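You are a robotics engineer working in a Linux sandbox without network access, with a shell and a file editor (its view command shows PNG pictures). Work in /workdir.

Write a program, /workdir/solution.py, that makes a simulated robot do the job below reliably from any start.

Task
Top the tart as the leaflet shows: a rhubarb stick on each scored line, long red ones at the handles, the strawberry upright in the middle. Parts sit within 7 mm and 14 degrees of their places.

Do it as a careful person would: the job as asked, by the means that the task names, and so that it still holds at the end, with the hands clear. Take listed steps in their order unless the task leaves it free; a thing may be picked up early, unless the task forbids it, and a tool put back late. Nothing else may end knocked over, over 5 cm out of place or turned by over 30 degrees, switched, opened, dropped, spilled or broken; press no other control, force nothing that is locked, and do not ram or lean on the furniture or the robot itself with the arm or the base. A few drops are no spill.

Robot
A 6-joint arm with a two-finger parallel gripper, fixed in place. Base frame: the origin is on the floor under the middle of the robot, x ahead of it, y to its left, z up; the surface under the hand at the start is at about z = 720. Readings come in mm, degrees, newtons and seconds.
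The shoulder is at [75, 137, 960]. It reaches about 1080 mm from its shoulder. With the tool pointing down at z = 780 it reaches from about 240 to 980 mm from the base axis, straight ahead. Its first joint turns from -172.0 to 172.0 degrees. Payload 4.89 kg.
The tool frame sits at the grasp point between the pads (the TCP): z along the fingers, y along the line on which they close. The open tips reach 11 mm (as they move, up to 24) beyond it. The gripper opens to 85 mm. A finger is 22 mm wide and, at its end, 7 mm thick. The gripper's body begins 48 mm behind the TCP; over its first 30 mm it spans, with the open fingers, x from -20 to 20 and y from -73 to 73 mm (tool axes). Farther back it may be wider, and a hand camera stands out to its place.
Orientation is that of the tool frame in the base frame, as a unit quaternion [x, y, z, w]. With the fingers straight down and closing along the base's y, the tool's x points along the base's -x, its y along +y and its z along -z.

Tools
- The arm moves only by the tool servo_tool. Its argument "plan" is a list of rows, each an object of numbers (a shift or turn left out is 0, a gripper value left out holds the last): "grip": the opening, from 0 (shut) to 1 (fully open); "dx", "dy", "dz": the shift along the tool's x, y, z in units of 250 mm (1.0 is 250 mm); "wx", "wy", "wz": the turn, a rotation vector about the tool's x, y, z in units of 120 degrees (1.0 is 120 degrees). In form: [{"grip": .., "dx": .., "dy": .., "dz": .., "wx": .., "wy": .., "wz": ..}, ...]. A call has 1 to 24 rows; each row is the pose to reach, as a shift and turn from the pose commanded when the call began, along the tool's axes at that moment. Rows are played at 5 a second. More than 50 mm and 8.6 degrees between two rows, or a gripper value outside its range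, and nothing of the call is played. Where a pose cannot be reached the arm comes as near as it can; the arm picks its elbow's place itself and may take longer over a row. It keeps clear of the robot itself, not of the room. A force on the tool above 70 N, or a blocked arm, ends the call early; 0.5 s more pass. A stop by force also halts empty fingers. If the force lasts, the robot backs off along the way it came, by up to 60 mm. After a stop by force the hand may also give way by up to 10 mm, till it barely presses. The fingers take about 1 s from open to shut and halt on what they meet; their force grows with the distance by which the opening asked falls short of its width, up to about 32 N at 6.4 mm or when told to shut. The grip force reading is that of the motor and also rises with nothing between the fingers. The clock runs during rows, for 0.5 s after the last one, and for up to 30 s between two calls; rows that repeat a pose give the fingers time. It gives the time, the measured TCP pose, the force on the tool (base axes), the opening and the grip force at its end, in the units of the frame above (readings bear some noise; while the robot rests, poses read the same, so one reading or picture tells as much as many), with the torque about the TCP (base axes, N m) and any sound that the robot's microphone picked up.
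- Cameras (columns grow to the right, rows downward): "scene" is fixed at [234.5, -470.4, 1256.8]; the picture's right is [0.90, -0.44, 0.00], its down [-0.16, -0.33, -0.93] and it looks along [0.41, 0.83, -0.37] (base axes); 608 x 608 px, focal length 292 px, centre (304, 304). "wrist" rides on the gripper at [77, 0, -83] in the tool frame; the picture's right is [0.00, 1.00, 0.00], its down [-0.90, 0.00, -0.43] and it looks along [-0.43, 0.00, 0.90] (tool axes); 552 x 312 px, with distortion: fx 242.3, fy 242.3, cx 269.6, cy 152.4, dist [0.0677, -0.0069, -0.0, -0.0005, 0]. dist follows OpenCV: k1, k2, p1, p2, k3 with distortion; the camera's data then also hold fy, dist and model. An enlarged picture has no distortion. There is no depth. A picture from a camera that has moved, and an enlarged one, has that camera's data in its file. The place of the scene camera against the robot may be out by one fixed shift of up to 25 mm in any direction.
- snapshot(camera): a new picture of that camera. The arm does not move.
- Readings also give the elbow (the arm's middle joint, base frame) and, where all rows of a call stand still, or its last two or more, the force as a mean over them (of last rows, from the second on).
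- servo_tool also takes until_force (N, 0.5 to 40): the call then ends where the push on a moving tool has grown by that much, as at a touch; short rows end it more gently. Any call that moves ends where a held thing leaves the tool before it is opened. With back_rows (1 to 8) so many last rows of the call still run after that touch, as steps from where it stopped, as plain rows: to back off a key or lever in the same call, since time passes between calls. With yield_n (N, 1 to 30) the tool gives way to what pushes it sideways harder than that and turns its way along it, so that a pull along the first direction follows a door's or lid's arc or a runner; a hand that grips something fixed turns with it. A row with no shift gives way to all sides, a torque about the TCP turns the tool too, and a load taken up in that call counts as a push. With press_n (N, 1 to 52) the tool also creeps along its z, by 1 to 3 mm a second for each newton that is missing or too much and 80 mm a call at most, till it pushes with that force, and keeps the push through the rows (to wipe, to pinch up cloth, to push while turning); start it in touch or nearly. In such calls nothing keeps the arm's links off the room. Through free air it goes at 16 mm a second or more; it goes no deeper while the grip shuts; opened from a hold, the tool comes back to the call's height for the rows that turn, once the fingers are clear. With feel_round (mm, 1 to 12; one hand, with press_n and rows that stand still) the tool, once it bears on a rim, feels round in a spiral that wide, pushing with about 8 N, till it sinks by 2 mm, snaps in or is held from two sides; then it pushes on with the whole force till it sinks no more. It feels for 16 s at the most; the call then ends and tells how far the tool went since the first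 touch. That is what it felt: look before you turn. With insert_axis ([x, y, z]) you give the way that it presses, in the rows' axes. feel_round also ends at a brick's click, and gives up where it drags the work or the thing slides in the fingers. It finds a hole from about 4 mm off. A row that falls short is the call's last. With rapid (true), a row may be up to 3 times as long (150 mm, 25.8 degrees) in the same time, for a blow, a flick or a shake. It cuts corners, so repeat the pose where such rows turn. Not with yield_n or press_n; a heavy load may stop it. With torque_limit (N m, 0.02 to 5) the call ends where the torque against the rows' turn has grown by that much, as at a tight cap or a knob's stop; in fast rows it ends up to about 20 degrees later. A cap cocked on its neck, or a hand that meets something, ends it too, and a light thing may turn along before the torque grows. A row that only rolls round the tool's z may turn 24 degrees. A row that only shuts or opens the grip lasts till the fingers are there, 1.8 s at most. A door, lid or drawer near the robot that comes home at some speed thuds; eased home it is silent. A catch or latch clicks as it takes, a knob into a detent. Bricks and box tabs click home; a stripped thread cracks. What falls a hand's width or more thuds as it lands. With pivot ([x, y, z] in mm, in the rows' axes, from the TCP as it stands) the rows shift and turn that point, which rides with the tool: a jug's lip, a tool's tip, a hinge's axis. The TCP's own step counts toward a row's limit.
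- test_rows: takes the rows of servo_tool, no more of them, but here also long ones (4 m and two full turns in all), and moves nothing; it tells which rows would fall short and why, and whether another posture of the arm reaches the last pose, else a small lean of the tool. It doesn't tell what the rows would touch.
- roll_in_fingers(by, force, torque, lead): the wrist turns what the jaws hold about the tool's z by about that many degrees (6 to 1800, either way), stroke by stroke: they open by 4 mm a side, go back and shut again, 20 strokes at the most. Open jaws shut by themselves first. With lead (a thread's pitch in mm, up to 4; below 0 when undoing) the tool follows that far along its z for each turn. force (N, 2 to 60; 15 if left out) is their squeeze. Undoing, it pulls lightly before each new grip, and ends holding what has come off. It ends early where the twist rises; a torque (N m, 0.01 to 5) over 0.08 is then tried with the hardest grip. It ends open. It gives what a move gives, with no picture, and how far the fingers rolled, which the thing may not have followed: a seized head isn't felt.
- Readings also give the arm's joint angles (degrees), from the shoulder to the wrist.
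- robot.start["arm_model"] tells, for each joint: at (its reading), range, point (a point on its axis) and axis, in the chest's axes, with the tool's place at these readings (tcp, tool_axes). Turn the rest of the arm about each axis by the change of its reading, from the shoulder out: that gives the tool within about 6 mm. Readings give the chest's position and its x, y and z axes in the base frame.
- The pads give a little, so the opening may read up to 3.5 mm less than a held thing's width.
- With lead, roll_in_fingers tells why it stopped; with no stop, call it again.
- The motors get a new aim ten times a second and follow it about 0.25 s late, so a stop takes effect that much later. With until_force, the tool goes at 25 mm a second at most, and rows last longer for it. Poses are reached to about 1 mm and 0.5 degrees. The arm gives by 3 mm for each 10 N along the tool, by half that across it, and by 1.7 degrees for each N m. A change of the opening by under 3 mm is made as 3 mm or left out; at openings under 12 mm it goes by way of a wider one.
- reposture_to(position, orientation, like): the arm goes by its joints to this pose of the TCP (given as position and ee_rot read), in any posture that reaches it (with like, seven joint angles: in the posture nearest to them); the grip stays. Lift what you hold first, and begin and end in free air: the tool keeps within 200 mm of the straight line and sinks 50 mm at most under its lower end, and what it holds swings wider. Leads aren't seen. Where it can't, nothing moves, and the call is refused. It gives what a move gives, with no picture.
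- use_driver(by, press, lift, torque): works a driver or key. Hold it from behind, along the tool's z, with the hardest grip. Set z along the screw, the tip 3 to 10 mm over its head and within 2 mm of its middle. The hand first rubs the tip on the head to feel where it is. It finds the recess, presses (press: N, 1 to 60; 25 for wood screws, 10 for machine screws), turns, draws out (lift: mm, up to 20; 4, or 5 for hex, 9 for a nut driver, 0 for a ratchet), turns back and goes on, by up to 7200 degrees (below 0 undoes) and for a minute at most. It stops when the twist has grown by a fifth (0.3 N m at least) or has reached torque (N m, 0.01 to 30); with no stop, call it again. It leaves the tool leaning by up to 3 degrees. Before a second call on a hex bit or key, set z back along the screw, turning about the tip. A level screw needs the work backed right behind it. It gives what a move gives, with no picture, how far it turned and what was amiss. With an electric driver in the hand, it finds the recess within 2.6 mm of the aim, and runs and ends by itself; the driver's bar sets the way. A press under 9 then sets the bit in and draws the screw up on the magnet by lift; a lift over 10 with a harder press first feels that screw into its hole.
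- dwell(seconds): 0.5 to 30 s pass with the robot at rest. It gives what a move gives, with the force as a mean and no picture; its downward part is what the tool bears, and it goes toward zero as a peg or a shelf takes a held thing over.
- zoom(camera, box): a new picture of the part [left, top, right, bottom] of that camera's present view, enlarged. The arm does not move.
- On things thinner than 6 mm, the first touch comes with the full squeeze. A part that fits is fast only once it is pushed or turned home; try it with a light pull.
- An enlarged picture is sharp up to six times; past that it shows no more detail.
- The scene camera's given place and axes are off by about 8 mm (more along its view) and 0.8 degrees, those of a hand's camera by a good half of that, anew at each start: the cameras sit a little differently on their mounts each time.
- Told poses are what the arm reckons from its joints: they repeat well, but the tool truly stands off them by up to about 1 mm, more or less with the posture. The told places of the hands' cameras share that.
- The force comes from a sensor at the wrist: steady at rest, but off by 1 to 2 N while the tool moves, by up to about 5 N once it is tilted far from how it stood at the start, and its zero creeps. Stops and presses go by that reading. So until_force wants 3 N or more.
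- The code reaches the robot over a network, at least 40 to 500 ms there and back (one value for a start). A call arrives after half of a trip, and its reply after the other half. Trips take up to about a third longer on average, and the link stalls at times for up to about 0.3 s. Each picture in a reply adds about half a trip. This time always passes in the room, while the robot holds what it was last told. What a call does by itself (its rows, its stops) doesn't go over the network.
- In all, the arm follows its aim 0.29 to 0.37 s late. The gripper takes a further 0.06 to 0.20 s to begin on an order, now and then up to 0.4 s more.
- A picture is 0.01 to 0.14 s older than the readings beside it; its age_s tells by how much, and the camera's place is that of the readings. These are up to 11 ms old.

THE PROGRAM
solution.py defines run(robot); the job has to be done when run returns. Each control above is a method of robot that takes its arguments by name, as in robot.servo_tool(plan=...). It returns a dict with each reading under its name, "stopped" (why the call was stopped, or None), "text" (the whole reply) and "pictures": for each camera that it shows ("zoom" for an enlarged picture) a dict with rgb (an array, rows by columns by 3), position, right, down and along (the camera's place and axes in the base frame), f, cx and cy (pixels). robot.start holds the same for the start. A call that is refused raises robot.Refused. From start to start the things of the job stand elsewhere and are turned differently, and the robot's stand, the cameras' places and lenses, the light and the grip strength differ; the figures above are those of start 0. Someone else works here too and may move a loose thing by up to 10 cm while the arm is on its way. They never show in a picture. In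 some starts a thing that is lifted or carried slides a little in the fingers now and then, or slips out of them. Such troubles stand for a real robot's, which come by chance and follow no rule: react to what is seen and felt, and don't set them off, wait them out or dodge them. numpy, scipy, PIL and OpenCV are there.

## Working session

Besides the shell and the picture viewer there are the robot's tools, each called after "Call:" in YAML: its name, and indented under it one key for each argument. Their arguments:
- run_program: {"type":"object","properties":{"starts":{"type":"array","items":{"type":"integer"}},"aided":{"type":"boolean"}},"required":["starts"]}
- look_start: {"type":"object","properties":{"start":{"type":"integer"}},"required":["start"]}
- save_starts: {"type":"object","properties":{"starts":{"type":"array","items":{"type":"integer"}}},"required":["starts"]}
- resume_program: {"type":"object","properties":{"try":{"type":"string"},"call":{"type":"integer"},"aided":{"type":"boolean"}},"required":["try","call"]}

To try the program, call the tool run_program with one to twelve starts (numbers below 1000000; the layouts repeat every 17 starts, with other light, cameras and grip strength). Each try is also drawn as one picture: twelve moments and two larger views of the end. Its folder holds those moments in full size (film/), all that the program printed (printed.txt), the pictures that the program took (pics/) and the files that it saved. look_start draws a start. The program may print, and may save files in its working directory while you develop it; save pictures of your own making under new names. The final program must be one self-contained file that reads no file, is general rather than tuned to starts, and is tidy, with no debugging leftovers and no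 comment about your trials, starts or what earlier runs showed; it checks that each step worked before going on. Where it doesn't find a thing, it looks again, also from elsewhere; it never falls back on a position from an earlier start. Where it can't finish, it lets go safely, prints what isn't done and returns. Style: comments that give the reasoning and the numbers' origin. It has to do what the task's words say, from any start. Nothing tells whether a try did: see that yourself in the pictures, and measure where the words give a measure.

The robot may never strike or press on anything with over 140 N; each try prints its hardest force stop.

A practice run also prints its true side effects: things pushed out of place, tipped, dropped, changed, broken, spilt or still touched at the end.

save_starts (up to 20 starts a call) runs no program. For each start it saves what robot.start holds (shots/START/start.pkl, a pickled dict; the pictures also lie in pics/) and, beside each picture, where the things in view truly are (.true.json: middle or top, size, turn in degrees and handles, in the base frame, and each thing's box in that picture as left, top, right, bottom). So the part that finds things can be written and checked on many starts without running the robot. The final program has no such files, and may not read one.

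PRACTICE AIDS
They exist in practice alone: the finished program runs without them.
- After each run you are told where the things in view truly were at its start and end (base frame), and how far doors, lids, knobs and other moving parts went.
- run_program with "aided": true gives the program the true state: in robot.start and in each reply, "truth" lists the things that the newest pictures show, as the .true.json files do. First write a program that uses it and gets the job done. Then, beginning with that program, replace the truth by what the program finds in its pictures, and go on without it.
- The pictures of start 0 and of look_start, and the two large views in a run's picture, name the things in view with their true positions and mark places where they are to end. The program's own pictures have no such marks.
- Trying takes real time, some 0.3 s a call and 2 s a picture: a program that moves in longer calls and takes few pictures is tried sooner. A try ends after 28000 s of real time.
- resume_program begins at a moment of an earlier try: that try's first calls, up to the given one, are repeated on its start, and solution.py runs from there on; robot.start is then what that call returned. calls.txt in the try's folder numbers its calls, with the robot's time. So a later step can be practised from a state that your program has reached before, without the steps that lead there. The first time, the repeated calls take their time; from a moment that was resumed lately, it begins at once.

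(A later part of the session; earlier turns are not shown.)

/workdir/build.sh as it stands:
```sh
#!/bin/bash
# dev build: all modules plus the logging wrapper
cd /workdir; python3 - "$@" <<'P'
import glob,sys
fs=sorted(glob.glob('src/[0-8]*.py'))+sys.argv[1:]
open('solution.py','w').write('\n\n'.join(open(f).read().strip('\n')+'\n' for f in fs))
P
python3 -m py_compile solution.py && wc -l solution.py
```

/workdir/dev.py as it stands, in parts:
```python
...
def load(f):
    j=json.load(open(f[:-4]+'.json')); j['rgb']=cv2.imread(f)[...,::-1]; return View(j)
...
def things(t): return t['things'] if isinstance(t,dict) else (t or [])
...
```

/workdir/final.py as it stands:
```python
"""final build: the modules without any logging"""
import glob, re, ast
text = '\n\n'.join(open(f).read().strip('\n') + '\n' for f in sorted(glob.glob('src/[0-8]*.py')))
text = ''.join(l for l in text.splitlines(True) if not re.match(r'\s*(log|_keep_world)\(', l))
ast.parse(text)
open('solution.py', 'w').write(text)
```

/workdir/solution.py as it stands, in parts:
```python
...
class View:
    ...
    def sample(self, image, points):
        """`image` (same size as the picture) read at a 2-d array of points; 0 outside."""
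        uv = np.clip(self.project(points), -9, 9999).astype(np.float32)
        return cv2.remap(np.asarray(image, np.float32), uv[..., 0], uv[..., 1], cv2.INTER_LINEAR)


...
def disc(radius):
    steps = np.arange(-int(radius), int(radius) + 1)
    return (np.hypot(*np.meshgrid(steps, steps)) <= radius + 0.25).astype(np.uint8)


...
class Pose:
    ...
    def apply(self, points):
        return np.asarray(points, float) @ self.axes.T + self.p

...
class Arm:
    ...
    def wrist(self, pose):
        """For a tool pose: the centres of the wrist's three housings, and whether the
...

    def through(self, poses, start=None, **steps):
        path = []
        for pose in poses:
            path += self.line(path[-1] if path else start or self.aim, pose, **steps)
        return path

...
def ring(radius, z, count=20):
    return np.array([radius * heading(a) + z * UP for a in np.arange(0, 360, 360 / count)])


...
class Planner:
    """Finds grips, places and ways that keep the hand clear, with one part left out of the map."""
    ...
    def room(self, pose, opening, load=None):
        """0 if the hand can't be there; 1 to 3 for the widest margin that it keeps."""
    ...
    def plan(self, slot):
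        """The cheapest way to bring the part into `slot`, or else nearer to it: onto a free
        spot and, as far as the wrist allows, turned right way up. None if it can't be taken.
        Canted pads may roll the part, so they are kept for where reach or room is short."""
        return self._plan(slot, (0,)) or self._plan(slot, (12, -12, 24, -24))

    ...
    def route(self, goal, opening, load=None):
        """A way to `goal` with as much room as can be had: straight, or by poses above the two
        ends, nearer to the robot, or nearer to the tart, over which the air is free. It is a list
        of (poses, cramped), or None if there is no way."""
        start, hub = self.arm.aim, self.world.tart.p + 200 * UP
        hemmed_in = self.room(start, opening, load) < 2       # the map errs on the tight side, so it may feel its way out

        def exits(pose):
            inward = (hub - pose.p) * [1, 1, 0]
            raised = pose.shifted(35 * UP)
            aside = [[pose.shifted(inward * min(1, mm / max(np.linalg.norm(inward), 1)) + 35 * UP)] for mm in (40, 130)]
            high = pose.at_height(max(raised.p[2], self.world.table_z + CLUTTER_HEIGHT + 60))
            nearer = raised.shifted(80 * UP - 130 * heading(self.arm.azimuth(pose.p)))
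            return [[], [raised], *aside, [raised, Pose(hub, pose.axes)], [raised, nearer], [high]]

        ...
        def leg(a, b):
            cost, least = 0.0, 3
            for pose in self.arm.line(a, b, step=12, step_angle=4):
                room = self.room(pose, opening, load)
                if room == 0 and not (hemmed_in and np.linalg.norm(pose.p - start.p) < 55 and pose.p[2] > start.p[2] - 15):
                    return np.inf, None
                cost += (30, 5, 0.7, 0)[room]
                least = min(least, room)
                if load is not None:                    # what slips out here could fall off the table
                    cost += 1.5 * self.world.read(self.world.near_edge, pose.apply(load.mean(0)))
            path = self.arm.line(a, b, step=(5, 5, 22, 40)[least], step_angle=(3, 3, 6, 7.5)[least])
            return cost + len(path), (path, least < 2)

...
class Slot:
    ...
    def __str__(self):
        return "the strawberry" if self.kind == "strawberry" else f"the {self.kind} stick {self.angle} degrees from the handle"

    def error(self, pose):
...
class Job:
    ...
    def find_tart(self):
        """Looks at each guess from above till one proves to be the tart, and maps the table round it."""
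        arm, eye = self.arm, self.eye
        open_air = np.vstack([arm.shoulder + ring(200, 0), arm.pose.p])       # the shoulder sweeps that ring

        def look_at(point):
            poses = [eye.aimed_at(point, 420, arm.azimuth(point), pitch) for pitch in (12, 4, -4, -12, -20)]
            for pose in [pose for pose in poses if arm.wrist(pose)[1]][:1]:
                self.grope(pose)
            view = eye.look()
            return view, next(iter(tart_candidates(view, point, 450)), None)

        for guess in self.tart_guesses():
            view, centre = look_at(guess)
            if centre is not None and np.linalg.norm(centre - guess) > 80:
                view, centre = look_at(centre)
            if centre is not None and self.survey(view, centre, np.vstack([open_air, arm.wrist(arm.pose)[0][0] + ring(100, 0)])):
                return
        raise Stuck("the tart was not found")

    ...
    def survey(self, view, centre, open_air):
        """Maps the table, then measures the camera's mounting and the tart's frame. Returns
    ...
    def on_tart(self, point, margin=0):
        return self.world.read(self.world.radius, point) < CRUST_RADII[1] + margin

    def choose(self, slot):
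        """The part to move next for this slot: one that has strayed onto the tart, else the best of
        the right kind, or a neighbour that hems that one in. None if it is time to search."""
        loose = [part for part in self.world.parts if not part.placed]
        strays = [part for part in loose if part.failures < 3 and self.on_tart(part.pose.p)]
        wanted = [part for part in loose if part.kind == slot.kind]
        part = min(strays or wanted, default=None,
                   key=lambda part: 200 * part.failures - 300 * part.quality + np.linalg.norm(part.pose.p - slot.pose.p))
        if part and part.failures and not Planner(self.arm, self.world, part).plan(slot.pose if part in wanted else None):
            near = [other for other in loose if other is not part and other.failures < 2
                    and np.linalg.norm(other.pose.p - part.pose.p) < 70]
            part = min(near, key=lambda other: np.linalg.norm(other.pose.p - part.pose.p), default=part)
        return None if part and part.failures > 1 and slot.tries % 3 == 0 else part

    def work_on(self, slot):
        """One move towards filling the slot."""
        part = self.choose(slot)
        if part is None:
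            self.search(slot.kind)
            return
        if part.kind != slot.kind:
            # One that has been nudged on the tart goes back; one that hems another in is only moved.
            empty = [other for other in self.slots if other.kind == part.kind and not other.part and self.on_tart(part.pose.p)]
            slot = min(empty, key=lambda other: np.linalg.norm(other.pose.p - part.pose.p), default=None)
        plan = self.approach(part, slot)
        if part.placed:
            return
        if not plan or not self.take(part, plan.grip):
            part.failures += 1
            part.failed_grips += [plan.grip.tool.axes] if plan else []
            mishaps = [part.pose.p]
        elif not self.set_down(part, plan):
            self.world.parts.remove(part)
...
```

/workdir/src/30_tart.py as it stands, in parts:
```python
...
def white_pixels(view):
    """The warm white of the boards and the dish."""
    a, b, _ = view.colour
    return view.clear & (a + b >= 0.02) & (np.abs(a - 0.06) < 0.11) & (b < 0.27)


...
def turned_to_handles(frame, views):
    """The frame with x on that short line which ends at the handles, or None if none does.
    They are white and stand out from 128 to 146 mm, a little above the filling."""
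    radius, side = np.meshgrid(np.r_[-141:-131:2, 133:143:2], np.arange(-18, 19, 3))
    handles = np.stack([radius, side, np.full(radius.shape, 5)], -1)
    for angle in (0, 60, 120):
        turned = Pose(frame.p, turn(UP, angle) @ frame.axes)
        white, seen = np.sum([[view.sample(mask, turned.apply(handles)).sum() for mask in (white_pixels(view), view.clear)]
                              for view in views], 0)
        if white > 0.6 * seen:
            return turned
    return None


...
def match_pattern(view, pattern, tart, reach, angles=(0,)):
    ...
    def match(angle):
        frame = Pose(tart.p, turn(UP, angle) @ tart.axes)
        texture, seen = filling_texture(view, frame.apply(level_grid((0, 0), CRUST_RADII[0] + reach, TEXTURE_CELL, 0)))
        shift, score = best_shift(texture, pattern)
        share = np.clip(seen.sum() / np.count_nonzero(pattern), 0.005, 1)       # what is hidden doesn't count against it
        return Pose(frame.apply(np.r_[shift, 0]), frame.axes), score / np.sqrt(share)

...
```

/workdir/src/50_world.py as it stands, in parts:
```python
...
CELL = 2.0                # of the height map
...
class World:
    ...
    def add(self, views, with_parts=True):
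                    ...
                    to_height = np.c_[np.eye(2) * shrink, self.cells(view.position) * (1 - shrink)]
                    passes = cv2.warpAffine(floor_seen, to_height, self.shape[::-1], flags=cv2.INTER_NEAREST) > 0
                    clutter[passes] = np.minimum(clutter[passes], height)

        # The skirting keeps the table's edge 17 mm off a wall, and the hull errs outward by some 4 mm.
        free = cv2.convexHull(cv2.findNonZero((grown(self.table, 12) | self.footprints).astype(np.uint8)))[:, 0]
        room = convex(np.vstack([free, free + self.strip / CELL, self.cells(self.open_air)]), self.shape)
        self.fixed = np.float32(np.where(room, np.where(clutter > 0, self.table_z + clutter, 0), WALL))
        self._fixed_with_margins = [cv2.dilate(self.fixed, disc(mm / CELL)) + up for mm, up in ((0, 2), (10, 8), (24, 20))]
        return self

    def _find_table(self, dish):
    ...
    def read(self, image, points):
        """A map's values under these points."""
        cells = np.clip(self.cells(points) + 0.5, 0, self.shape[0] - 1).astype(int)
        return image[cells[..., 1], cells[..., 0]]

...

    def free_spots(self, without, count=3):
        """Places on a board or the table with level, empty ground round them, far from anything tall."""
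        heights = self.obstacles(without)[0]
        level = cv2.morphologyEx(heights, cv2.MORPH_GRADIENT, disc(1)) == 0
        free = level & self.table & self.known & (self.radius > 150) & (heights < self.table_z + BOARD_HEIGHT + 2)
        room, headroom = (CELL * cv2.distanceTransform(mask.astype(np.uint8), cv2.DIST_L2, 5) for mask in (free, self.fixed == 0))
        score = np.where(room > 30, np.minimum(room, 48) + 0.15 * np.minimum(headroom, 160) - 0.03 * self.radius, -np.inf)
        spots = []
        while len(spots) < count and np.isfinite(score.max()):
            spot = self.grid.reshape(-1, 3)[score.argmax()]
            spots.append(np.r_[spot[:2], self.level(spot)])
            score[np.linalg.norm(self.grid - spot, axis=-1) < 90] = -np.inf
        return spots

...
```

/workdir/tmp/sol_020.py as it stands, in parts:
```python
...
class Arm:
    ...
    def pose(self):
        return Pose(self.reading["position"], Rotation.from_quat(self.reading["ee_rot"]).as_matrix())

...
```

```bash
cd /workdir && python3 - <<'P'
import glob
def sub(a, b):
    hits=[f for f in glob.glob('src/[0-8]*.py') if a in open(f).read()]
    assert len(hits)==1 and open(hits[0]).read().count(a)==1, (a,hits)
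    s=open(hits[0]).read(); open(hits[0],'w').write(s.replace(a,b))
sub('''        white, seen = np.sum([[view.sample(mask, turned.apply(handles)).sum() for mask in (white_pixels(view), view.clear)]
                              for view in views], 0)
''','''        white = sum(view.sample(white_pixels(view), turned.apply(handles)).sum() for view in views)
        seen = sum(view.sample(view.clear, turned.apply(handles)).sum() for view in views)
''')
sub('''        share = np.clip(seen.sum() / np.count_nonzero(pattern), 0.005, 1)       # what is hidden doesn't count against it
''','''        share = np.clip(seen.sum() / np.count_nonzero(pattern), 0.005, 1)     # what is hidden doesn't count
''')
sub('''        self._fixed_with_margins = [cv2.dilate(self.fixed, disc(mm / CELL)) + up for mm, up in ((0, 2), (10, 8), (24, 20))]
''','''        self._fixed_with_margins = [cv2.dilate(self.fixed, disc(mm / CELL)) + up
                                    for mm, up in ((0, 2), (10, 8), (24, 20))]
''')
sub('''        room, headroom = (CELL * cv2.distanceTransform(mask.astype(np.uint8), cv2.DIST_L2, 5) for mask in (free, self.fixed == 0))
        score = np.where(room > 30, np.minimum(room, 48) + 0.15 * np.minimum(headroom, 160) - 0.03 * self.radius, -np.inf)
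''','''        room, headroom = (CELL * cv2.distanceTransform(mask.astype(np.uint8), cv2.DIST_L2, 5)
                          for mask in (free, self.fixed == 0))
        score = np.minimum(room, 48) + 0.15 * np.minimum(headroom, 160) - 0.03 * self.radius
        score[room <= 30] = -np.inf                       # a long stick reaches 27 mm from its middle
''')
sub('''        hemmed_in = self.room(start, opening, load) < 2       # the map errs on the tight side, so it may feel its way out
''','''        # The map errs on the tight side, so a hand that starts in a tight place may feel its way out.
        hemmed_in = self.room(start, opening, load) < 2
''')
sub('''                if room == 0 and not (hemmed_in and np.linalg.norm(pose.p - start.p) < 55 and pose.p[2] > start.p[2] - 15):
''','''                leaving = hemmed_in and np.linalg.norm(pose.p - start.p) < 55 and pose.p[2] > start.p[2] - 15
                if room == 0 and not leaving:
''')
sub('''        return "the strawberry" if self.kind == "strawberry" else f"the {self.kind} stick {self.angle} degrees from the handle"
''','''        if self.kind == "strawberry":
            return "the strawberry"
        return f"the {self.kind} stick {self.angle} degrees from the handle"
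''')
sub('''            if centre is not None and self.survey(view, centre, np.vstack([open_air, arm.wrist(arm.pose)[0][0] + ring(100, 0)])):
''','''            round_wrist = arm.wrist(arm.pose)[0][0] + ring(100, 0)
            if centre is not None and self.survey(view, centre, np.vstack([open_air, round_wrist])):
''')
sub('''        part = min(strays or wanted, default=None,
                   key=lambda part: 200 * part.failures - 300 * part.quality + np.linalg.norm(part.pose.p - slot.pose.p))
        if part and part.failures and not Planner(self.arm, self.world, part).plan(slot.pose if part in wanted else None):
''','''
        def cost(part):
            return 200 * part.failures - 300 * part.quality + np.linalg.norm(part.pose.p - slot.pose.p)

        part = min(strays or wanted, key=cost, default=None)
        goal = slot.pose if part in wanted else None
        if part and part.failures and not Planner(self.arm, self.world, part).plan(goal):
''')
sub('''            empty = [other for other in self.slots if other.kind == part.kind and not other.part and self.on_tart(part.pose.p)]
''','''            empty = [other for other in self.slots
                     if other.kind == part.kind and not other.part and self.on_tart(part.pose.p)]
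''')
sub('''    def through(self, poses, start=None, **steps):''','''    def through(self, poses, **steps):''')
sub('''path[-1] if path else start or self.aim, pose, **steps)''','''path[-1] if path else self.aim, pose, **steps)''')
sub('''    def free_spots(self, without, count=3):
        """Places on a board''','''    def free_spots(self, without):
        """Up to three places on a board''')
sub("while len(spots) < count and", "while len(spots) < 3 and")
sub('''        """Up to three places on a board or the table with level, empty ground round them, far from anything tall."""''',
    '''        """Up to three places on a board or the table with level, empty ground round them, far from tall things."""''')
P
sed -i 's/\btrials\b/fits/g; s/\btrial\b/fit/g' src/30_tart.py src/40_parts.py src/50_world.py && grep -n -E "\bfits?\b" src/30_tart.py src/40_parts.py src/50_world.py | grep -v '"""' | grep -v '#'
python3 final.py; awk 'length>120{print FNR": "$0}' solution.py; ./build.sh src/90_dev.py
```

```text
src/30_tart.py:107:        fit = least_squares(misfit, x, loss="soft_l1", f_scale=0.5, x_scale=[1, 1, 1, .003, .003, .003, 1])
src/30_tart.py:108:        x = fit.x
src/30_tart.py:109:    return x[:6], x[6], float(np.sqrt(np.mean(fit.fun[:-6] ** 2)))
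src/30_tart.py:127:    fits = []
src/30_tart.py:132:        fits.append((contrast(guess), guess))
src/30_tart.py:133:    score, guess = max(fits, key=lambda fit: fit[0])
src/30_tart.py:134:    if score <= 1.25 * np.median([fit[0] for fit in fits]):
src/40_parts.py:140:            fits = []
src/40_parts.py:148:                    fits.append(Part(kind, pose, score - 0.2 * wrong_shade))
src/40_parts.py:149:            part = max(fits, key=lambda fit: fit.quality, default=None)
src/50_world.py:216:    def fit(self, part, views):
src/50_world.py:235:        def merit(fit):
src/50_world.py:237:            favour, score, pose = fit
src/50_world.py:244:        fits = list(flat(upright, part.pose.p, 0.05))
src/50_world.py:245:        if max(score for _, score, _ in fits) < 0.88:
src/50_world.py:249:                fits += flat(turn(UP, yaw) @ tipped, part.pose.p, favour)
src/50_world.py:251:                nearest = max(fits, key=merit)[2]
src/50_world.py:252:                fits += [(-0.02, *fit_outline(views, kind, Pose(nearest.p, nearest.axes @ turn(Y_AXIS, pitch)), FREE))
src/50_world.py:254:        _, score, pose = max(fits, key=merit)
src/50_world.py:262:        fits = list(flat(level, pose.p, 0.05 * (off < 10)))
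src/50_world.py:265:            fits.append((0, *fit_outline(views, kind, start, (20, 20, 20, 0.03, 40, 40), start.axes)))
src/50_world.py:266:        return *max(fits, key=merit)[1:], certainty
1929 solution.py
```

```bash
cd /workdir && ls runs/033_start18 runs/033_start18/film; head -c 600 runs/033_start18/printed.txt; tail -3 runs/033_start18/calls.txt | cut -c1-300; python3 - <<'P'
import json,glob
for f in sorted(glob.glob('shots/1/*/*.true.json')+glob.glob('shots/1/*.true.json')):
    j=json.load(open(f)); T=j['things'] if isinstance(j,dict) else j
    print(f,len(T),[k for k in j] if isinstance(j,dict) else '', [t for t in T if 'rhubarb' not in t['name']])
P
```

```text
runs/033_start18:
calls.txt
film
film.png
log.txt
pics
printed.txt
solution.py
views.pkl
world.pkl.gz

runs/033_start18/film:
00_0s.png
01_31s.png
02_83s.png
03_113s.png
04_148s.png
05_184s.png
06_267s.png
07_335s.png
08_420s.png
09_519s.png
10_721s.png
11_805s.png
The tart is topped.
clock 802.6 calls 360 views 121 cpu 127
358 804.2 s zoom
359 804.5 s zoom
360 804.9 s zoom
shots/1/pics/000_scene.true.json 16 ['time_s', 'things'] []
shots/1/pics/000_wrist.true.json 16 ['time_s', 'things'] []
```

Call:
run_program:
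  starts: [68,71,74,75,76,77,78,79,80,81,82,83]

```text
start 68: the program ran to its end; ended at 802 s after 379 calls; force stops 0; side effects: none; picture: runs/034_start68/film.png
truly, at the start (base frame, mm): long red rhubarb stick middle [416.0, 630.0, 736.0], turned 51.0 degrees; long green rhubarb stick middle [210.0, 614.0, 736.0], turned 162.0 degrees; long red rhubarb stick middle [532.0, 148.0, 733.0], turned 32.0 degrees; long green rhubarb stick middle [496.0, 735.0, 728.0], turned 134.0 degrees; long red rhubarb stick middle [421.0, 785.0, 728.0], turned -34.0 degrees; long green rhubarb stick middle [737.0, 173.0, 736.0], turned 78.0 degrees; long red rhubarb stick middle [703.0, 212.0, 736.0], turned -137.0 degrees; long green rhubarb stick middle [238.0, 675.0, 734.0], turned -22.0 degrees; long red rhubarb stick middle [615.0, 46.0, 728.0], turned 143.0 degrees; long green rhubarb stick middle [637.0, 159.0, 736.0], turned -141.0 degrees; long red rhubarb stick middle [349.0, 563.0, 736.0], turned 52.0 degrees; long green rhubarb stick middle [793.0, 283.0, 736.0], turned -22.0 degrees; short pink rhubarb stick middle [319.0, 487.0, 736.0], turned -172.0 degrees; short pink rhubarb stick middle [640.0, 250.0, 736.0], turned 85.0 degrees; short pink rhubarb stick middle [732.0, 332.0, 736.0], turned 72.0 degrees; short pink rhubarb stick middle [791.0, 220.0, 736.0], turned -37.0 degrees
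truly, at the end (base frame, mm): long red rhubarb stick middle [450.0, 423.0, 750.0], turned 15.0 degrees; long green rhubarb stick middle [509.0, 524.0, 750.0], turned -75.0 degrees; long red rhubarb stick middle [510.0, 365.0, 750.0], turned 75.0 degrees; long green rhubarb stick middle [452.0, 466.0, 750.0], turned 165.0 degrees; long red rhubarb stick middle [610.0, 467.0, 750.0], turned 15.0 degrees; long green rhubarb stick middle [610.0, 424.0, 750.0], turned 165.0 degrees; long red rhubarb stick middle [589.0, 385.0, 750.0], turned 135.0 degrees; long green rhubarb stick middle [590.0, 503.0, 750.0], turned -135.0 degrees; long red rhubarb stick middle [552.0, 525.0, 750.0], turned 75.0 degrees; long green rhubarb stick middle [473.0, 388.0, 750.0], turned -135.0 degrees; long red rhubarb stick middle [472.0, 505.0, 750.0], turned 135.0 degrees; long green rhubarb stick middle [552.0, 366.0, 750.0], turned 105.0 degrees; short pink rhubarb stick middle [495.0, 456.0, 750.0], turned 165.0 degrees; short pink rhubarb stick middle [504.0, 418.0, 750.0], turned 45.0 degrees; short pink rhubarb stick middle [540.0, 410.0, 750.0], turned 105.0 degrees; short pink rhubarb stick middle [569.0, 435.0, 750.0], turned 165.0 degrees
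The tart is topped.
clock 800.7 calls 379 views 127 cpu 147

start 71: the program ran to its end; ended at 864 s after 394 calls; force stops 0; side effects: none; picture: runs/034_start71/film.png
truly, at the start (base frame, mm): long red rhubarb stick middle [447.0, 683.0, 736.0], turned 39.0 degrees; long green rhubarb stick middle [146.0, 692.0, 728.0], turned 36.0 degrees; long red rhubarb stick middle [563.0, 270.0, 736.0], turned -69.0 degrees; long green rhubarb stick middle [446.0, 758.0, 732.0], turned -92.0 degrees; long red rhubarb stick middle [347.0, 811.0, 736.0], turned 157.0 degrees; long green rhubarb stick middle [728.0, 255.0, 736.0], turned 43.0 degrees; long red rhubarb stick middle [688.0, 295.0, 736.0], turned 40.0 degrees; long green rhubarb stick middle [245.0, 676.0, 736.0], turned -139.0 degrees; long red rhubarb stick middle [661.0, 187.0, 736.0], turned 53.0 degrees; long green rhubarb stick middle [621.0, 228.0, 736.0], turned 42.0 degrees; long red rhubarb stick middle [309.0, 606.0, 736.0], turned 27.0 degrees; long green rhubarb stick middle [824.0, 401.0, 731.0], turned 149.0 degrees; short pink rhubarb stick middle [235.0, 545.0, 736.0], turned -120.0 degrees; short pink rhubarb stick middle [642.0, 317.0, 736.0], turned 4.0 degrees; short pink rhubarb stick middle [660.0, 371.0, 736.0], turned -167.0 degrees; short pink rhubarb stick middle [795.0, 322.0, 736.0], turned 43.0 degrees
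truly, at the end (base frame, mm): long red rhubarb stick middle [472.0, 575.0, 750.0], turned -45.0 degrees; long green rhubarb stick middle [510.0, 596.0, 750.0], turned 105.0 degrees; long red rhubarb stick middle [509.0, 435.0, 750.0], turned -105.0 degrees; long green rhubarb stick middle [590.0, 575.0, 750.0], turned -135.0 degrees; long red rhubarb stick middle [552.0, 595.0, 750.0], turned 75.0 degrees; long green rhubarb stick middle [552.0, 436.0, 750.0], turned 105.0 degrees; long red rhubarb stick middle [589.0, 457.0, 750.0], turned 135.0 degrees; long green rhubarb stick middle [451.0, 538.0, 750.0], turned 165.0 degrees; long red rhubarb stick middle [611.0, 536.0, 750.0], turned 15.0 degrees; long green rhubarb stick middle [472.0, 458.0, 750.0], turned 45.0 degrees; long red rhubarb stick middle [449.0, 495.0, 750.0], turned 15.0 degrees; long green rhubarb stick middle [611.0, 495.0, 750.0], turned 165.0 degrees; short pink rhubarb stick middle [557.0, 541.0, 750.0], turned -135.0 degrees; short pink rhubarb stick middle [504.0, 489.0, 750.0], turned 45.0 degrees; short pink rhubarb stick middle [494.0, 526.0, 750.0], turned 164.0 degrees; short pink rhubarb stick middle [566.0, 506.0, 750.0], turned -15.0 degrees
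The tart is topped.
clock 863.1 calls 394 views 122 cpu 138

start 74: the program ran to its end; ended at 706 s after 299 calls; force stops 0; side effects: none; picture: runs/034_start74/film.png
truly, at the start (base frame, mm): long red rhubarb stick middle [500.0, 722.0, 736.0], turned -129.0 degrees; long green rhubarb stick middle [224.0, 629.0, 736.0], turned -169.0 degrees; long red rhubarb stick middle [581.0, 231.0, 736.0], turned -96.0 degrees; long green rhubarb stick middle [432.0, 712.0, 736.0], turned 36.0 degrees; long red rhubarb stick middle [392.0, 753.0, 736.0], turned 51.0 degrees; long green rhubarb stick middle [736.0, 215.0, 736.0], turned -154.0 degrees; long red rhubarb stick middle [677.0, 230.0, 736.0], turned 42.0 degrees; long green rhubarb stick middle [364.0, 695.0, 736.0], turned -47.0 degrees; long red rhubarb stick middle [606.0, 72.0, 732.0], turned -5.0 degrees; long green rhubarb stick middle [612.0, 161.0, 736.0], turned 44.0 degrees; long red rhubarb stick middle [358.0, 595.0, 736.0], turned -174.0 degrees; long green rhubarb stick middle [729.0, 315.0, 736.0], turned 136.0 degrees; short pink rhubarb stick middle [273.0, 435.0, 728.0], turned 9.0 degrees; short pink rhubarb stick middle [636.0, 269.0, 736.0], turned 52.0 degrees; short pink rhubarb stick middle [667.0, 317.0, 736.0], turned -12.0 degrees; short pink rhubarb stick middle [819.0, 275.0, 736.0], turned 177.0 degrees
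truly, at the end (base frame, mm): long red rhubarb stick middle [611.0, 466.0, 750.0], turned -166.0 degrees; long green rhubarb stick middle [510.0, 526.0, 750.0], turned -75.0 degrees; long red rhubarb stick middle [451.0, 425.0, 750.0], turned -166.0 degrees; long green rhubarb stick middle [450.0, 468.0, 750.0], turned -16.0 degrees; long red rhubarb stick middle [552.0, 526.0, 750.0], turned 74.0 degrees; long green rhubarb stick middle [608.0, 425.0, 750.0], turned -16.0 degrees; long red rhubarb stick middle [508.0, 366.0, 750.0], turned 74.0 degrees; long green rhubarb stick middle [590.0, 503.0, 750.0], turned -136.0 degrees; long red rhubarb stick middle [589.0, 386.0, 750.0], turned -46.0 degrees; long green rhubarb stick middle [551.0, 366.0, 750.0], turned 104.0 degrees; long red rhubarb stick middle [472.0, 505.0, 750.0], turned 134.0 degrees; long green rhubarb stick middle [472.0, 388.0, 750.0], turned -136.0 degrees; short pink rhubarb stick middle [539.0, 409.0, 750.0], turned -76.0 degrees; short pink rhubarb stick middle [504.0, 420.0, 750.0], turned 44.0 degrees; short pink rhubarb stick middle [494.0, 455.0, 750.0], turned -16.0 degrees; short pink rhubarb stick middle [520.0, 481.0, 750.0], turned 104.0 degrees
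The tart is topped.
clock 702.6 calls 299 views 97 cpu 103

start 75: the program ran to its end; ended at 768 s after 351 calls; force stops 0; side effects: none; picture: runs/034_start75/film.png
truly, at the start (base frame, mm): long red rhubarb stick middle [487.0, 623.0, 736.0], turned 140.0 degrees; long green rhubarb stick middle [220.0, 561.0, 736.0], turned 113.0 degrees; long red rhubarb stick middle [616.0, 162.0, 736.0], turned 53.0 degrees; long green rhubarb stick middle [411.0, 635.0, 736.0], turned 36.0 degrees; long red rhubarb stick middle [371.0, 698.0, 736.0], turned 147.0 degrees; long green rhubarb stick middle [764.0, 149.0, 736.0], turned 43.0 degrees; long red rhubarb stick middle [740.0, 207.0, 736.0], turned -155.0 degrees; long green rhubarb stick middle [311.0, 663.0, 736.0], turned 24.0 degrees; long red rhubarb stick middle [721.0, 109.0, 736.0], turned -72.0 degrees; long green rhubarb stick middle [656.0, 122.0, 736.0], turned 42.0 degrees; long red rhubarb stick middle [435.0, 512.0, 732.0], turned 39.0 degrees; long green rhubarb stick middle [815.0, 266.0, 736.0], turned 86.0 degrees; short pink rhubarb stick middle [352.0, 462.0, 736.0], turned 144.0 degrees; short pink rhubarb stick middle [643.0, 239.0, 736.0], turned 147.0 degrees; short pink rhubarb stick middle [716.0, 284.0, 736.0], turned -121.0 degrees; short pink rhubarb stick middle [955.0, 325.0, 728.0], turned 120.0 degrees
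truly, at the end (base frame, mm): long red rhubarb stick middle [507.0, 468.0, 750.0], turned 135.0 degrees; long green rhubarb stick middle [544.0, 489.0, 750.0], turned -75.0 degrees; long red rhubarb stick middle [545.0, 330.0, 750.0], turned 75.0 degrees; long green rhubarb stick middle [486.0, 431.0, 750.0], turned -15.0 degrees; long red rhubarb stick middle [587.0, 490.0, 750.0], turned 75.0 degrees; long green rhubarb stick middle [646.0, 389.0, 750.0], turned -15.0 degrees; long red rhubarb stick middle [625.0, 350.0, 750.0], turned 135.0 degrees; long green rhubarb stick middle [623.0, 468.0, 750.0], turned 45.0 degrees; long red rhubarb stick middle [647.0, 432.0, 750.0], turned -165.0 degrees; long green rhubarb stick middle [507.0, 352.0, 750.0], turned 45.0 degrees; long red rhubarb stick middle [487.0, 388.0, 750.0], turned 15.0 degrees; long green rhubarb stick middle [587.0, 330.0, 750.0], turned 105.0 degrees; short pink rhubarb stick middle [530.0, 420.0, 750.0], turned 165.0 degrees; short pink rhubarb stick middle [576.0, 373.0, 750.0], turned 105.0 degrees; short pink rhubarb stick middle [540.0, 384.0, 750.0], turned -135.0 degrees; short pink rhubarb stick middle [556.0, 446.0, 750.0], turned 105.0 degrees
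The tart is topped.
clock 766.0 calls 351 views 113 cpu 154

start 76: the program ran to its end; ended at 797 s after 356 calls; force stops 0; side effects: none; picture: runs/034_start76/film.png
truly, at the start (base frame, mm): long red rhubarb stick middle [357.0, 751.0, 736.0], turned -21.0 degrees; long green rhubarb stick middle [140.0, 680.0, 736.0], turned -45.0 degrees; long red rhubarb stick middle [512.0, 286.0, 736.0], turned 114.0 degrees; long green rhubarb stick middle [369.0, 850.0, 734.0], turned 1.0 degrees; long red rhubarb stick middle [303.0, 821.0, 736.0], turned 50.0 degrees; long green rhubarb stick middle [661.0, 268.0, 736.0], turned 87.0 degrees; long red rhubarb stick middle [642.0, 330.0, 736.0], turned 38.0 degrees; long green rhubarb stick middle [196.0, 777.0, 735.0], turned -109.0 degrees; long red rhubarb stick middle [611.0, 223.0, 736.0], turned 51.0 degrees; long green rhubarb stick middle [572.0, 265.0, 736.0], turned 40.0 degrees; long red rhubarb stick middle [317.0, 729.0, 736.0], turned 130.0 degrees; long green rhubarb stick middle [711.0, 395.0, 736.0], turned 43.0 degrees; short pink rhubarb stick middle [250.0, 670.0, 736.0], turned 162.0 degrees; short pink rhubarb stick middle [583.0, 349.0, 736.0], turned -124.0 degrees; short pink rhubarb stick middle [260.0, 753.0, 736.0], turned -28.0 degrees; short pink rhubarb stick middle [206.0, 703.0, 736.0], turned -147.0 degrees
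truly, at the end (base frame, mm): long red rhubarb stick middle [437.0, 609.0, 750.0], turned -45.0 degrees; long green rhubarb stick middle [414.0, 573.0, 750.0], turned -15.0 degrees; long red rhubarb stick middle [416.0, 531.0, 750.0], turned -165.0 degrees; long green rhubarb stick middle [553.0, 612.0, 750.0], turned 45.0 degrees; long red rhubarb stick middle [576.0, 574.0, 750.0], turned 15.0 degrees; long green rhubarb stick middle [575.0, 531.0, 750.0], turned -15.0 degrees; long red rhubarb stick middle [473.0, 471.0, 750.0], turned 75.0 degrees; long green rhubarb stick middle [473.0, 633.0, 750.0], turned -75.0 degrees; long red rhubarb stick middle [553.0, 494.0, 750.0], turned 135.0 degrees; long green rhubarb stick middle [438.0, 494.0, 750.0], turned 45.0 degrees; long red rhubarb stick middle [515.0, 630.0, 750.0], turned 75.0 degrees; long green rhubarb stick middle [516.0, 472.0, 750.0], turned 105.0 degrees; short pink rhubarb stick middle [461.0, 561.0, 750.0], turned 165.0 degrees; short pink rhubarb stick middle [469.0, 526.0, 750.0], turned -135.0 degrees; short pink rhubarb stick middle [505.0, 515.0, 750.0], turned -75.0 degrees; short pink rhubarb stick middle [531.0, 542.0, 750.0], turned 165.0 degrees
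The tart is topped.
clock 795.8 calls 356 views 114 cpu 137

start 77: the program ran to its end; ended at 726 s after 330 calls; force stops 0; side effects: none; picture: runs/034_start77/film.png
truly, at the start (base frame, mm): long red rhubarb stick middle [288.0, 709.0, 736.0], turned -148.0 degrees; long green rhubarb stick middle [63.0, 693.0, 736.0], turned 77.0 degrees; long red rhubarb stick middle [405.0, 329.0, 728.0], turned -171.0 degrees; long green rhubarb stick middle [262.0, 767.0, 736.0], turned 36.0 degrees; long red rhubarb stick middle [382.0, 857.0, 728.0], turned -125.0 degrees; long green rhubarb stick middle [621.0, 304.0, 736.0], turned 45.0 degrees; long red rhubarb stick middle [559.0, 339.0, 736.0], turned -92.0 degrees; long green rhubarb stick middle [123.0, 728.0, 736.0], turned 139.0 degrees; long red rhubarb stick middle [580.0, 248.0, 736.0], turned -36.0 degrees; long green rhubarb stick middle [502.0, 185.0, 728.0], turned -4.0 degrees; long red rhubarb stick middle [258.0, 641.0, 736.0], turned 43.0 degrees; long green rhubarb stick middle [672.0, 436.0, 736.0], turned -38.0 degrees; short pink rhubarb stick middle [199.0, 585.0, 736.0], turned 96.0 degrees; short pink rhubarb stick middle [560.0, 423.0, 736.0], turned 153.0 degrees; short pink rhubarb stick middle [602.0, 451.0, 736.0], turned 52.0 degrees; short pink rhubarb stick middle [729.0, 398.0, 736.0], turned 161.0 degrees
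truly, at the end (base frame, mm): long red rhubarb stick middle [344.0, 530.0, 750.0], turned -165.0 degrees; long green rhubarb stick middle [402.0, 631.0, 750.0], turned 105.0 degrees; long red rhubarb stick middle [402.0, 472.0, 750.0], turned -105.0 degrees; long green rhubarb stick middle [346.0, 574.0, 750.0], turned -15.0 degrees; long red rhubarb stick middle [446.0, 633.0, 750.0], turned -105.0 degrees; long green rhubarb stick middle [446.0, 472.0, 750.0], turned 105.0 degrees; long red rhubarb stick middle [482.0, 493.0, 750.0], turned -45.0 degrees; long green rhubarb stick middle [483.0, 610.0, 750.0], turned 45.0 degrees; long red rhubarb stick middle [504.0, 574.0, 750.0], turned 15.0 degrees; long green rhubarb stick middle [504.0, 530.0, 750.0], turned 165.0 degrees; long red rhubarb stick middle [367.0, 610.0, 750.0], turned -45.0 degrees; long green rhubarb stick middle [366.0, 494.0, 750.0], turned 45.0 degrees; short pink rhubarb stick middle [389.0, 561.0, 750.0], turned 165.0 degrees; short pink rhubarb stick middle [434.0, 515.0, 750.0], turned 105.0 degrees; short pink rhubarb stick middle [398.0, 526.0, 750.0], turned 45.0 degrees; short pink rhubarb stick middle [460.0, 541.0, 750.0], turned 165.0 degrees
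The tart is topped.
clock 725.4 calls 330 views 108 cpu 122

start 78: the program ran to its end; ended at 858 s after 392 calls; force stops 0; side effects: none; picture: runs/034_start78/film.png
truly, at the start (base frame, mm): long red rhubarb stick middle [600.0, 711.0, 728.0], turned 141.0 degrees; long green rhubarb stick middle [195.0, 578.0, 728.0], turned 127.0 degrees; long red rhubarb stick middle [558.0, 227.0, 728.0], turned 20.0 degrees; long green rhubarb stick middle [458.0, 766.0, 736.0], turned 30.0 degrees; long red rhubarb stick middle [366.0, 841.0, 728.0], turned 55.0 degrees; long green rhubarb stick middle [810.0, 272.0, 736.0], turned 42.0 degrees; long red rhubarb stick middle [733.0, 318.0, 736.0], turned 72.0 degrees; long green rhubarb stick middle [349.0, 739.0, 736.0], turned -122.0 degrees; long red rhubarb stick middle [741.0, 206.0, 736.0], turned 52.0 degrees; long green rhubarb stick middle [646.0, 225.0, 735.0], turned 16.0 degrees; long red rhubarb stick middle [399.0, 609.0, 736.0], turned 166.0 degrees; long green rhubarb stick middle [825.0, 362.0, 736.0], turned -132.0 degrees; short pink rhubarb stick middle [351.0, 449.0, 728.0], turned 147.0 degrees; short pink rhubarb stick middle [718.0, 431.0, 728.0], turned -126.0 degrees; short pink rhubarb stick middle [785.0, 440.0, 736.0], turned 147.0 degrees; short pink rhubarb stick middle [891.0, 365.0, 736.0], turned -163.0 degrees
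truly, at the end (base frame, mm): long red rhubarb stick middle [644.0, 502.0, 750.0], turned -165.0 degrees; long green rhubarb stick middle [546.0, 561.0, 750.0], turned -75.0 degrees; long red rhubarb stick middle [486.0, 460.0, 750.0], turned 15.0 degrees; long green rhubarb stick middle [624.0, 540.0, 750.0], turned 45.0 degrees; long red rhubarb stick middle [587.0, 561.0, 750.0], turned 74.0 degrees; long green rhubarb stick middle [644.0, 460.0, 750.0], turned -15.0 degrees; long red rhubarb stick middle [543.0, 403.0, 750.0], turned 75.0 degrees; long green rhubarb stick middle [487.0, 503.0, 750.0], turned 165.0 degrees; long red rhubarb stick middle [623.0, 423.0, 750.0], turned 135.0 degrees; long green rhubarb stick middle [507.0, 423.0, 750.0], turned 45.0 degrees; long red rhubarb stick middle [506.0, 541.0, 750.0], turned 135.0 degrees; long green rhubarb stick middle [587.0, 401.0, 750.0], turned 105.0 degrees; short pink rhubarb stick middle [531.0, 491.0, 750.0], turned 165.0 degrees; short pink rhubarb stick middle [539.0, 456.0, 750.0], turned -135.0 degrees; short pink rhubarb stick middle [576.0, 444.0, 750.0], turned 105.0 degrees; short pink rhubarb stick middle [556.0, 518.0, 750.0], turned -75.0 degrees
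The tart is topped.
clock 856.1 calls 392 views 122 cpu 138

start 79: the program ran to its end; ended at 941 s after 399 calls; force stops 0; side effects: none; picture: runs/034_start79/film.png
truly, at the start (base frame, mm): long red rhubarb stick middle [383.0, 676.0, 736.0], turned 57.0 degrees; long green rhubarb stick middle [140.0, 572.0, 736.0], turned 14.0 degrees; long red rhubarb stick middle [448.0, 302.0, 728.0], turned 115.0 degrees; long green rhubarb stick middle [342.0, 732.0, 736.0], turned -1.0 degrees; long red rhubarb stick middle [269.0, 754.0, 736.0], turned 25.0 degrees; long green rhubarb stick middle [693.0, 219.0, 736.0], turned 43.0 degrees; long red rhubarb stick middle [652.0, 260.0, 736.0], turned 40.0 degrees; long green rhubarb stick middle [155.0, 654.0, 733.0], turned -153.0 degrees; long red rhubarb stick middle [643.0, 175.0, 736.0], turned 38.0 degrees; long green rhubarb stick middle [585.0, 192.0, 736.0], turned 42.0 degrees; long red rhubarb stick middle [337.0, 628.0, 736.0], turned -117.0 degrees; long green rhubarb stick middle [750.0, 388.0, 735.0], turned 100.0 degrees; short pink rhubarb stick middle [218.0, 447.0, 728.0], turned 132.0 degrees; short pink rhubarb stick middle [596.0, 285.0, 736.0], turned 10.0 degrees; short pink rhubarb stick middle [663.0, 335.0, 736.0], turned 130.0 degrees; short pink rhubarb stick middle [783.0, 310.0, 736.0], turned 123.0 degrees
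truly, at the end (base frame, mm): long red rhubarb stick middle [553.0, 421.0, 750.0], turned 135.0 degrees; long green rhubarb stick middle [554.0, 539.0, 750.0], turned -135.0 degrees; long red rhubarb stick middle [414.0, 460.0, 750.0], turned -165.0 degrees; long green rhubarb stick middle [415.0, 503.0, 750.0], turned -15.0 degrees; long red rhubarb stick middle [575.0, 503.0, 750.0], turned 15.0 degrees; long green rhubarb stick middle [574.0, 459.0, 750.0], turned 165.0 degrees; long red rhubarb stick middle [473.0, 401.0, 750.0], turned 75.0 degrees; long green rhubarb stick middle [473.0, 560.0, 750.0], turned -76.0 degrees; long red rhubarb stick middle [517.0, 560.0, 750.0], turned 75.0 degrees; long green rhubarb stick middle [436.0, 423.0, 750.0], turned 45.0 degrees; long red rhubarb stick middle [436.0, 539.0, 750.0], turned -46.0 degrees; long green rhubarb stick middle [516.0, 401.0, 750.0], turned 105.0 degrees; short pink rhubarb stick middle [520.0, 507.0, 750.0], turned 45.0 degrees; short pink rhubarb stick middle [468.0, 455.0, 750.0], turned 44.0 degrees; short pink rhubarb stick middle [503.0, 446.0, 750.0], turned 105.0 degrees; short pink rhubarb stick middle [531.0, 471.0, 750.0], turned -15.0 degrees
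The tart is topped.
clock 938.8 calls 399 views 127 cpu 226

start 80: the program ran to its end; ended at 780 s after 363 calls; force stops 0; side effects: none; picture: runs/034_start80/film.png
truly, at the start (base frame, mm): long red rhubarb stick middle [457.0, 751.0, 728.0], turned -53.0 degrees; long green rhubarb stick middle [230.0, 581.0, 736.0], turned -147.0 degrees; long red rhubarb stick middle [505.0, 150.0, 728.0], turned -37.0 degrees; long green rhubarb stick middle [372.0, 663.0, 736.0], turned 38.0 degrees; long red rhubarb stick middle [424.0, 724.0, 728.0], turned 132.0 degrees; long green rhubarb stick middle [728.0, 184.0, 736.0], turned 43.0 degrees; long red rhubarb stick middle [688.0, 224.0, 736.0], turned 40.0 degrees; long red rhubarb stick middle [689.0, 134.0, 736.0], turned -30.0 degrees; long green rhubarb stick middle [592.0, 128.0, 736.0], turned 93.0 degrees; long red rhubarb stick middle [402.0, 592.0, 736.0], turned 118.0 degrees; long green rhubarb stick middle [816.0, 354.0, 728.0], turned -57.0 degrees; short pink rhubarb stick middle [304.0, 509.0, 736.0], turned 159.0 degrees; short pink rhubarb stick middle [633.0, 285.0, 736.0], turned -39.0 degrees; short pink rhubarb stick middle [715.0, 332.0, 736.0], turned 50.0 degrees; short pink rhubarb stick middle [795.0, 251.0, 736.0], turned 43.0 degrees; short pink rhubarb stick middle [307.0, 594.0, 736.0], turned 48.0 degrees
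truly, at the end (base frame, mm): long red rhubarb stick middle [611.0, 467.0, 750.0], turned 16.0 degrees; long green rhubarb stick middle [473.0, 387.0, 750.0], turned -135.0 degrees; long red rhubarb stick middle [452.0, 424.0, 750.0], turned 15.0 degrees; long green rhubarb stick middle [450.0, 466.0, 750.0], turned -15.0 degrees; long red rhubarb stick middle [588.0, 386.0, 750.0], turned 135.0 degrees; long green rhubarb stick middle [589.0, 503.0, 750.0], turned 45.0 degrees; long red rhubarb stick middle [552.0, 526.0, 750.0], turned 75.0 degrees; long green rhubarb stick middle [508.0, 524.0, 750.0], turned 105.0 degrees; long red rhubarb stick middle [507.0, 363.0, 750.0], turned -104.0 degrees; long green rhubarb stick middle [552.0, 366.0, 750.0], turned 105.0 degrees; long red rhubarb stick middle [472.0, 503.0, 750.0], turned 135.0 degrees; long green rhubarb stick middle [609.0, 424.0, 750.0], turned -15.0 degrees; short pink rhubarb stick middle [496.0, 455.0, 750.0], turned 165.0 degrees; short pink rhubarb stick middle [505.0, 419.0, 750.0], turned 45.0 degrees; short pink rhubarb stick middle [540.0, 411.0, 750.0], turned 105.0 degrees; short pink rhubarb stick middle [520.0, 481.0, 750.0], turned 105.0 degrees
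The tart is topped.
clock 778.0 calls 363 views 119 cpu 132

start 81: the program ran to its end; ended at 1103 s after 455 calls; force stops 0; side effects: none; picture: runs/034_start81/film.png
truly, at the start (base frame, mm): long red rhubarb stick middle [386.0, 812.0, 736.0], turned 50.0 degrees; long green rhubarb stick middle [120.0, 776.0, 734.0], turned -110.0 degrees; long red rhubarb stick middle [469.0, 344.0, 736.0], turned -18.0 degrees; long green rhubarb stick middle [316.0, 825.0, 736.0], turned 35.0 degrees; long red rhubarb stick middle [347.0, 910.0, 732.0], turned 16.0 degrees; long green rhubarb stick middle [689.0, 343.0, 736.0], turned -50.0 degrees; long red rhubarb stick middle [656.0, 406.0, 736.0], turned -166.0 degrees; long green rhubarb stick middle [147.0, 839.0, 727.0], turned -135.0 degrees; long red rhubarb stick middle [590.0, 258.0, 736.0], turned 53.0 degrees; long green rhubarb stick middle [544.0, 319.0, 736.0], turned 54.0 degrees; long red rhubarb stick middle [286.0, 718.0, 736.0], turned 51.0 degrees; long green rhubarb stick middle [730.0, 487.0, 733.0], turned -17.0 degrees; short pink rhubarb stick middle [312.0, 650.0, 728.0], turned -124.0 degrees; short pink rhubarb stick middle [576.0, 395.0, 736.0], turned -167.0 degrees; short pink rhubarb stick middle [679.0, 530.0, 735.0], turned -11.0 degrees; short pink rhubarb stick middle [255.0, 777.0, 736.0], turned -113.0 degrees
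truly, at the end (base frame, mm): long red rhubarb stick middle [381.0, 566.0, 750.0], turned 15.0 degrees; long green rhubarb stick middle [518.0, 646.0, 750.0], turned -135.0 degrees; long red rhubarb stick middle [439.0, 506.0, 750.0], turned -105.0 degrees; long green rhubarb stick middle [381.0, 609.0, 750.0], turned -15.0 degrees; long red rhubarb stick middle [481.0, 667.0, 750.0], turned 75.0 degrees; long green rhubarb stick middle [480.0, 509.0, 750.0], turned 105.0 degrees; long red rhubarb stick middle [519.0, 528.0, 750.0], turned 135.0 degrees; long green rhubarb stick middle [438.0, 668.0, 750.0], turned -75.0 degrees; long red rhubarb stick middle [540.0, 609.0, 750.0], turned 15.0 degrees; long green rhubarb stick middle [401.0, 529.0, 750.0], turned 45.0 degrees; long red rhubarb stick middle [400.0, 646.0, 750.0], turned 135.0 degrees; long green rhubarb stick middle [540.0, 566.0, 750.0], turned -15.0 degrees; short pink rhubarb stick middle [425.0, 597.0, 750.0], turned 165.0 degrees; short pink rhubarb stick middle [434.0, 561.0, 750.0], turned -135.0 degrees; short pink rhubarb stick middle [470.0, 551.0, 750.0], turned -75.0 degrees; short pink rhubarb stick middle [495.0, 577.0, 750.0], turned -15.0 degrees
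The tart is topped.
clock 1099.9 calls 455 views 138 cpu 160

start 82: the program ran to its end; ended at 1065 s after 417 calls; force stops 0; side effects: none; picture: runs/034_start82/film.png
truly, at the start (base frame, mm): long red rhubarb stick middle [322.0, 640.0, 736.0], turned 86.0 degrees; long green rhubarb stick middle [77.0, 570.0, 736.0], turned -129.0 degrees; long red rhubarb stick middle [316.0, 353.0, 728.0], turned 57.0 degrees; long green rhubarb stick middle [302.0, 708.0, 736.0], turned -83.0 degrees; long red rhubarb stick middle [250.0, 771.0, 736.0], turned 151.0 degrees; long green rhubarb stick middle [643.0, 239.0, 736.0], turned 54.0 degrees; long red rhubarb stick middle [605.0, 257.0, 736.0], turned -135.0 degrees; long green rhubarb stick middle [151.0, 732.0, 734.0], turned -2.0 degrees; long red rhubarb stick middle [519.0, 110.0, 735.0], turned 12.0 degrees; long green rhubarb stick middle [515.0, 192.0, 736.0], turned 42.0 degrees; long red rhubarb stick middle [243.0, 598.0, 736.0], turned 52.0 degrees; long green rhubarb stick middle [649.0, 327.0, 736.0], turned 44.0 degrees; short pink rhubarb stick middle [236.0, 531.0, 734.0], turned -45.0 degrees; short pink rhubarb stick middle [528.0, 334.0, 736.0], turned 75.0 degrees; short pink rhubarb stick middle [570.0, 378.0, 736.0], turned -135.0 degrees; short pink rhubarb stick middle [689.0, 286.0, 736.0], turned 43.0 degrees
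truly, at the end (base frame, mm): long red rhubarb stick middle [365.0, 538.0, 750.0], turned 135.0 degrees; long green rhubarb stick middle [482.0, 539.0, 750.0], turned -135.0 degrees; long red rhubarb stick middle [345.0, 460.0, 750.0], turned 14.0 degrees; long green rhubarb stick middle [344.0, 502.0, 750.0], turned -15.0 degrees; long red rhubarb stick middle [504.0, 501.0, 750.0], turned -165.0 degrees; long green rhubarb stick middle [504.0, 460.0, 750.0], turned -15.0 degrees; long red rhubarb stick middle [403.0, 402.0, 750.0], turned -105.0 degrees; long green rhubarb stick middle [402.0, 561.0, 750.0], turned 105.0 degrees; long red rhubarb stick middle [446.0, 561.0, 750.0], turned 75.0 degrees; long green rhubarb stick middle [366.0, 423.0, 750.0], turned 45.0 degrees; long red rhubarb stick middle [482.0, 422.0, 750.0], turned 135.0 degrees; long green rhubarb stick middle [444.0, 402.0, 750.0], turned 105.0 degrees; short pink rhubarb stick middle [388.0, 491.0, 750.0], turned -15.0 degrees; short pink rhubarb stick middle [399.0, 456.0, 750.0], turned 45.0 degrees; short pink rhubarb stick middle [434.0, 445.0, 750.0], turned -75.0 degrees; short pink rhubarb stick middle [461.0, 471.0, 750.0], turned -15.0 degrees
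The tart is topped.
clock 1063.0 calls 417 views 133 cpu 209

start 83: the program ran to its end; ended at 805 s after 362 calls; force stops 0; side effects: none; picture: runs/034_start83/film.png
truly, at the start (base frame, mm): long red rhubarb stick middle [744.0, -415.0, 736.0], turned 121.0 degrees; long green rhubarb stick middle [633.0, -111.0, 736.0], turned 83.0 degrees; long red rhubarb stick middle [302.0, -510.0, 736.0], turned 157.0 degrees; long green rhubarb stick middle [764.0, -355.0, 736.0], turned 22.0 degrees; long red rhubarb stick middle [855.0, -300.0, 736.0], turned -22.0 degrees; long green rhubarb stick middle [255.0, -657.0, 736.0], turned -47.0 degrees; long red rhubarb stick middle [305.0, -636.0, 736.0], turned 178.0 degrees; long green rhubarb stick middle [790.0, -170.0, 727.0], turned 135.0 degrees; long red rhubarb stick middle [104.0, -587.0, 732.0], turned 14.0 degrees; long green rhubarb stick middle [187.0, -513.0, 735.0], turned -168.0 degrees; long red rhubarb stick middle [672.0, -356.0, 736.0], turned 112.0 degrees; long green rhubarb stick middle [362.0, -684.0, 736.0], turned -46.0 degrees; short pink rhubarb stick middle [529.0, -225.0, 736.0], turned 20.0 degrees; short pink rhubarb stick middle [369.0, -607.0, 736.0], turned -148.0 degrees; short pink rhubarb stick middle [442.0, -675.0, 736.0], turned -178.0 degrees; short pink rhubarb stick middle [349.0, -742.0, 736.0], turned 12.0 degrees
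truly, at the end (base frame, mm): long red rhubarb stick middle [456.0, -519.0, 750.0], turned 45.0 degrees; long green rhubarb stick middle [596.0, -438.0, 750.0], turned 15.0 degrees; long red rhubarb stick middle [494.0, -379.0, 750.0], turned 104.0 degrees; long green rhubarb stick middle [538.0, -381.0, 750.0], turned 75.0 degrees; long red rhubarb stick middle [538.0, -540.0, 750.0], turned -75.0 degrees; long green rhubarb stick middle [495.0, -539.0, 750.0], turned -105.0 degrees; long red rhubarb stick middle [437.0, -438.0, 750.0], turned 165.0 degrees; long green rhubarb stick middle [575.0, -519.0, 750.0], turned 135.0 degrees; long red rhubarb stick middle [595.0, -481.0, 750.0], turned -15.0 degrees; long green rhubarb stick middle [458.0, -402.0, 750.0], turned -45.0 degrees; long red rhubarb stick middle [574.0, -403.0, 750.0], turned 45.0 degrees; long green rhubarb stick middle [436.0, -480.0, 750.0], turned 15.0 degrees; short pink rhubarb stick middle [507.0, -496.0, 750.0], turned 75.0 degrees; short pink rhubarb stick middle [490.0, -434.0, 750.0], turned -45.0 degrees; short pink rhubarb stick middle [480.0, -469.0, 750.0], turned -165.0 degrees; short pink rhubarb stick middle [542.0, -487.0, 750.0], turned 134.0 degrees
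The tart is topped.
clock 802.9 calls 362 views 114 cpu 130
```

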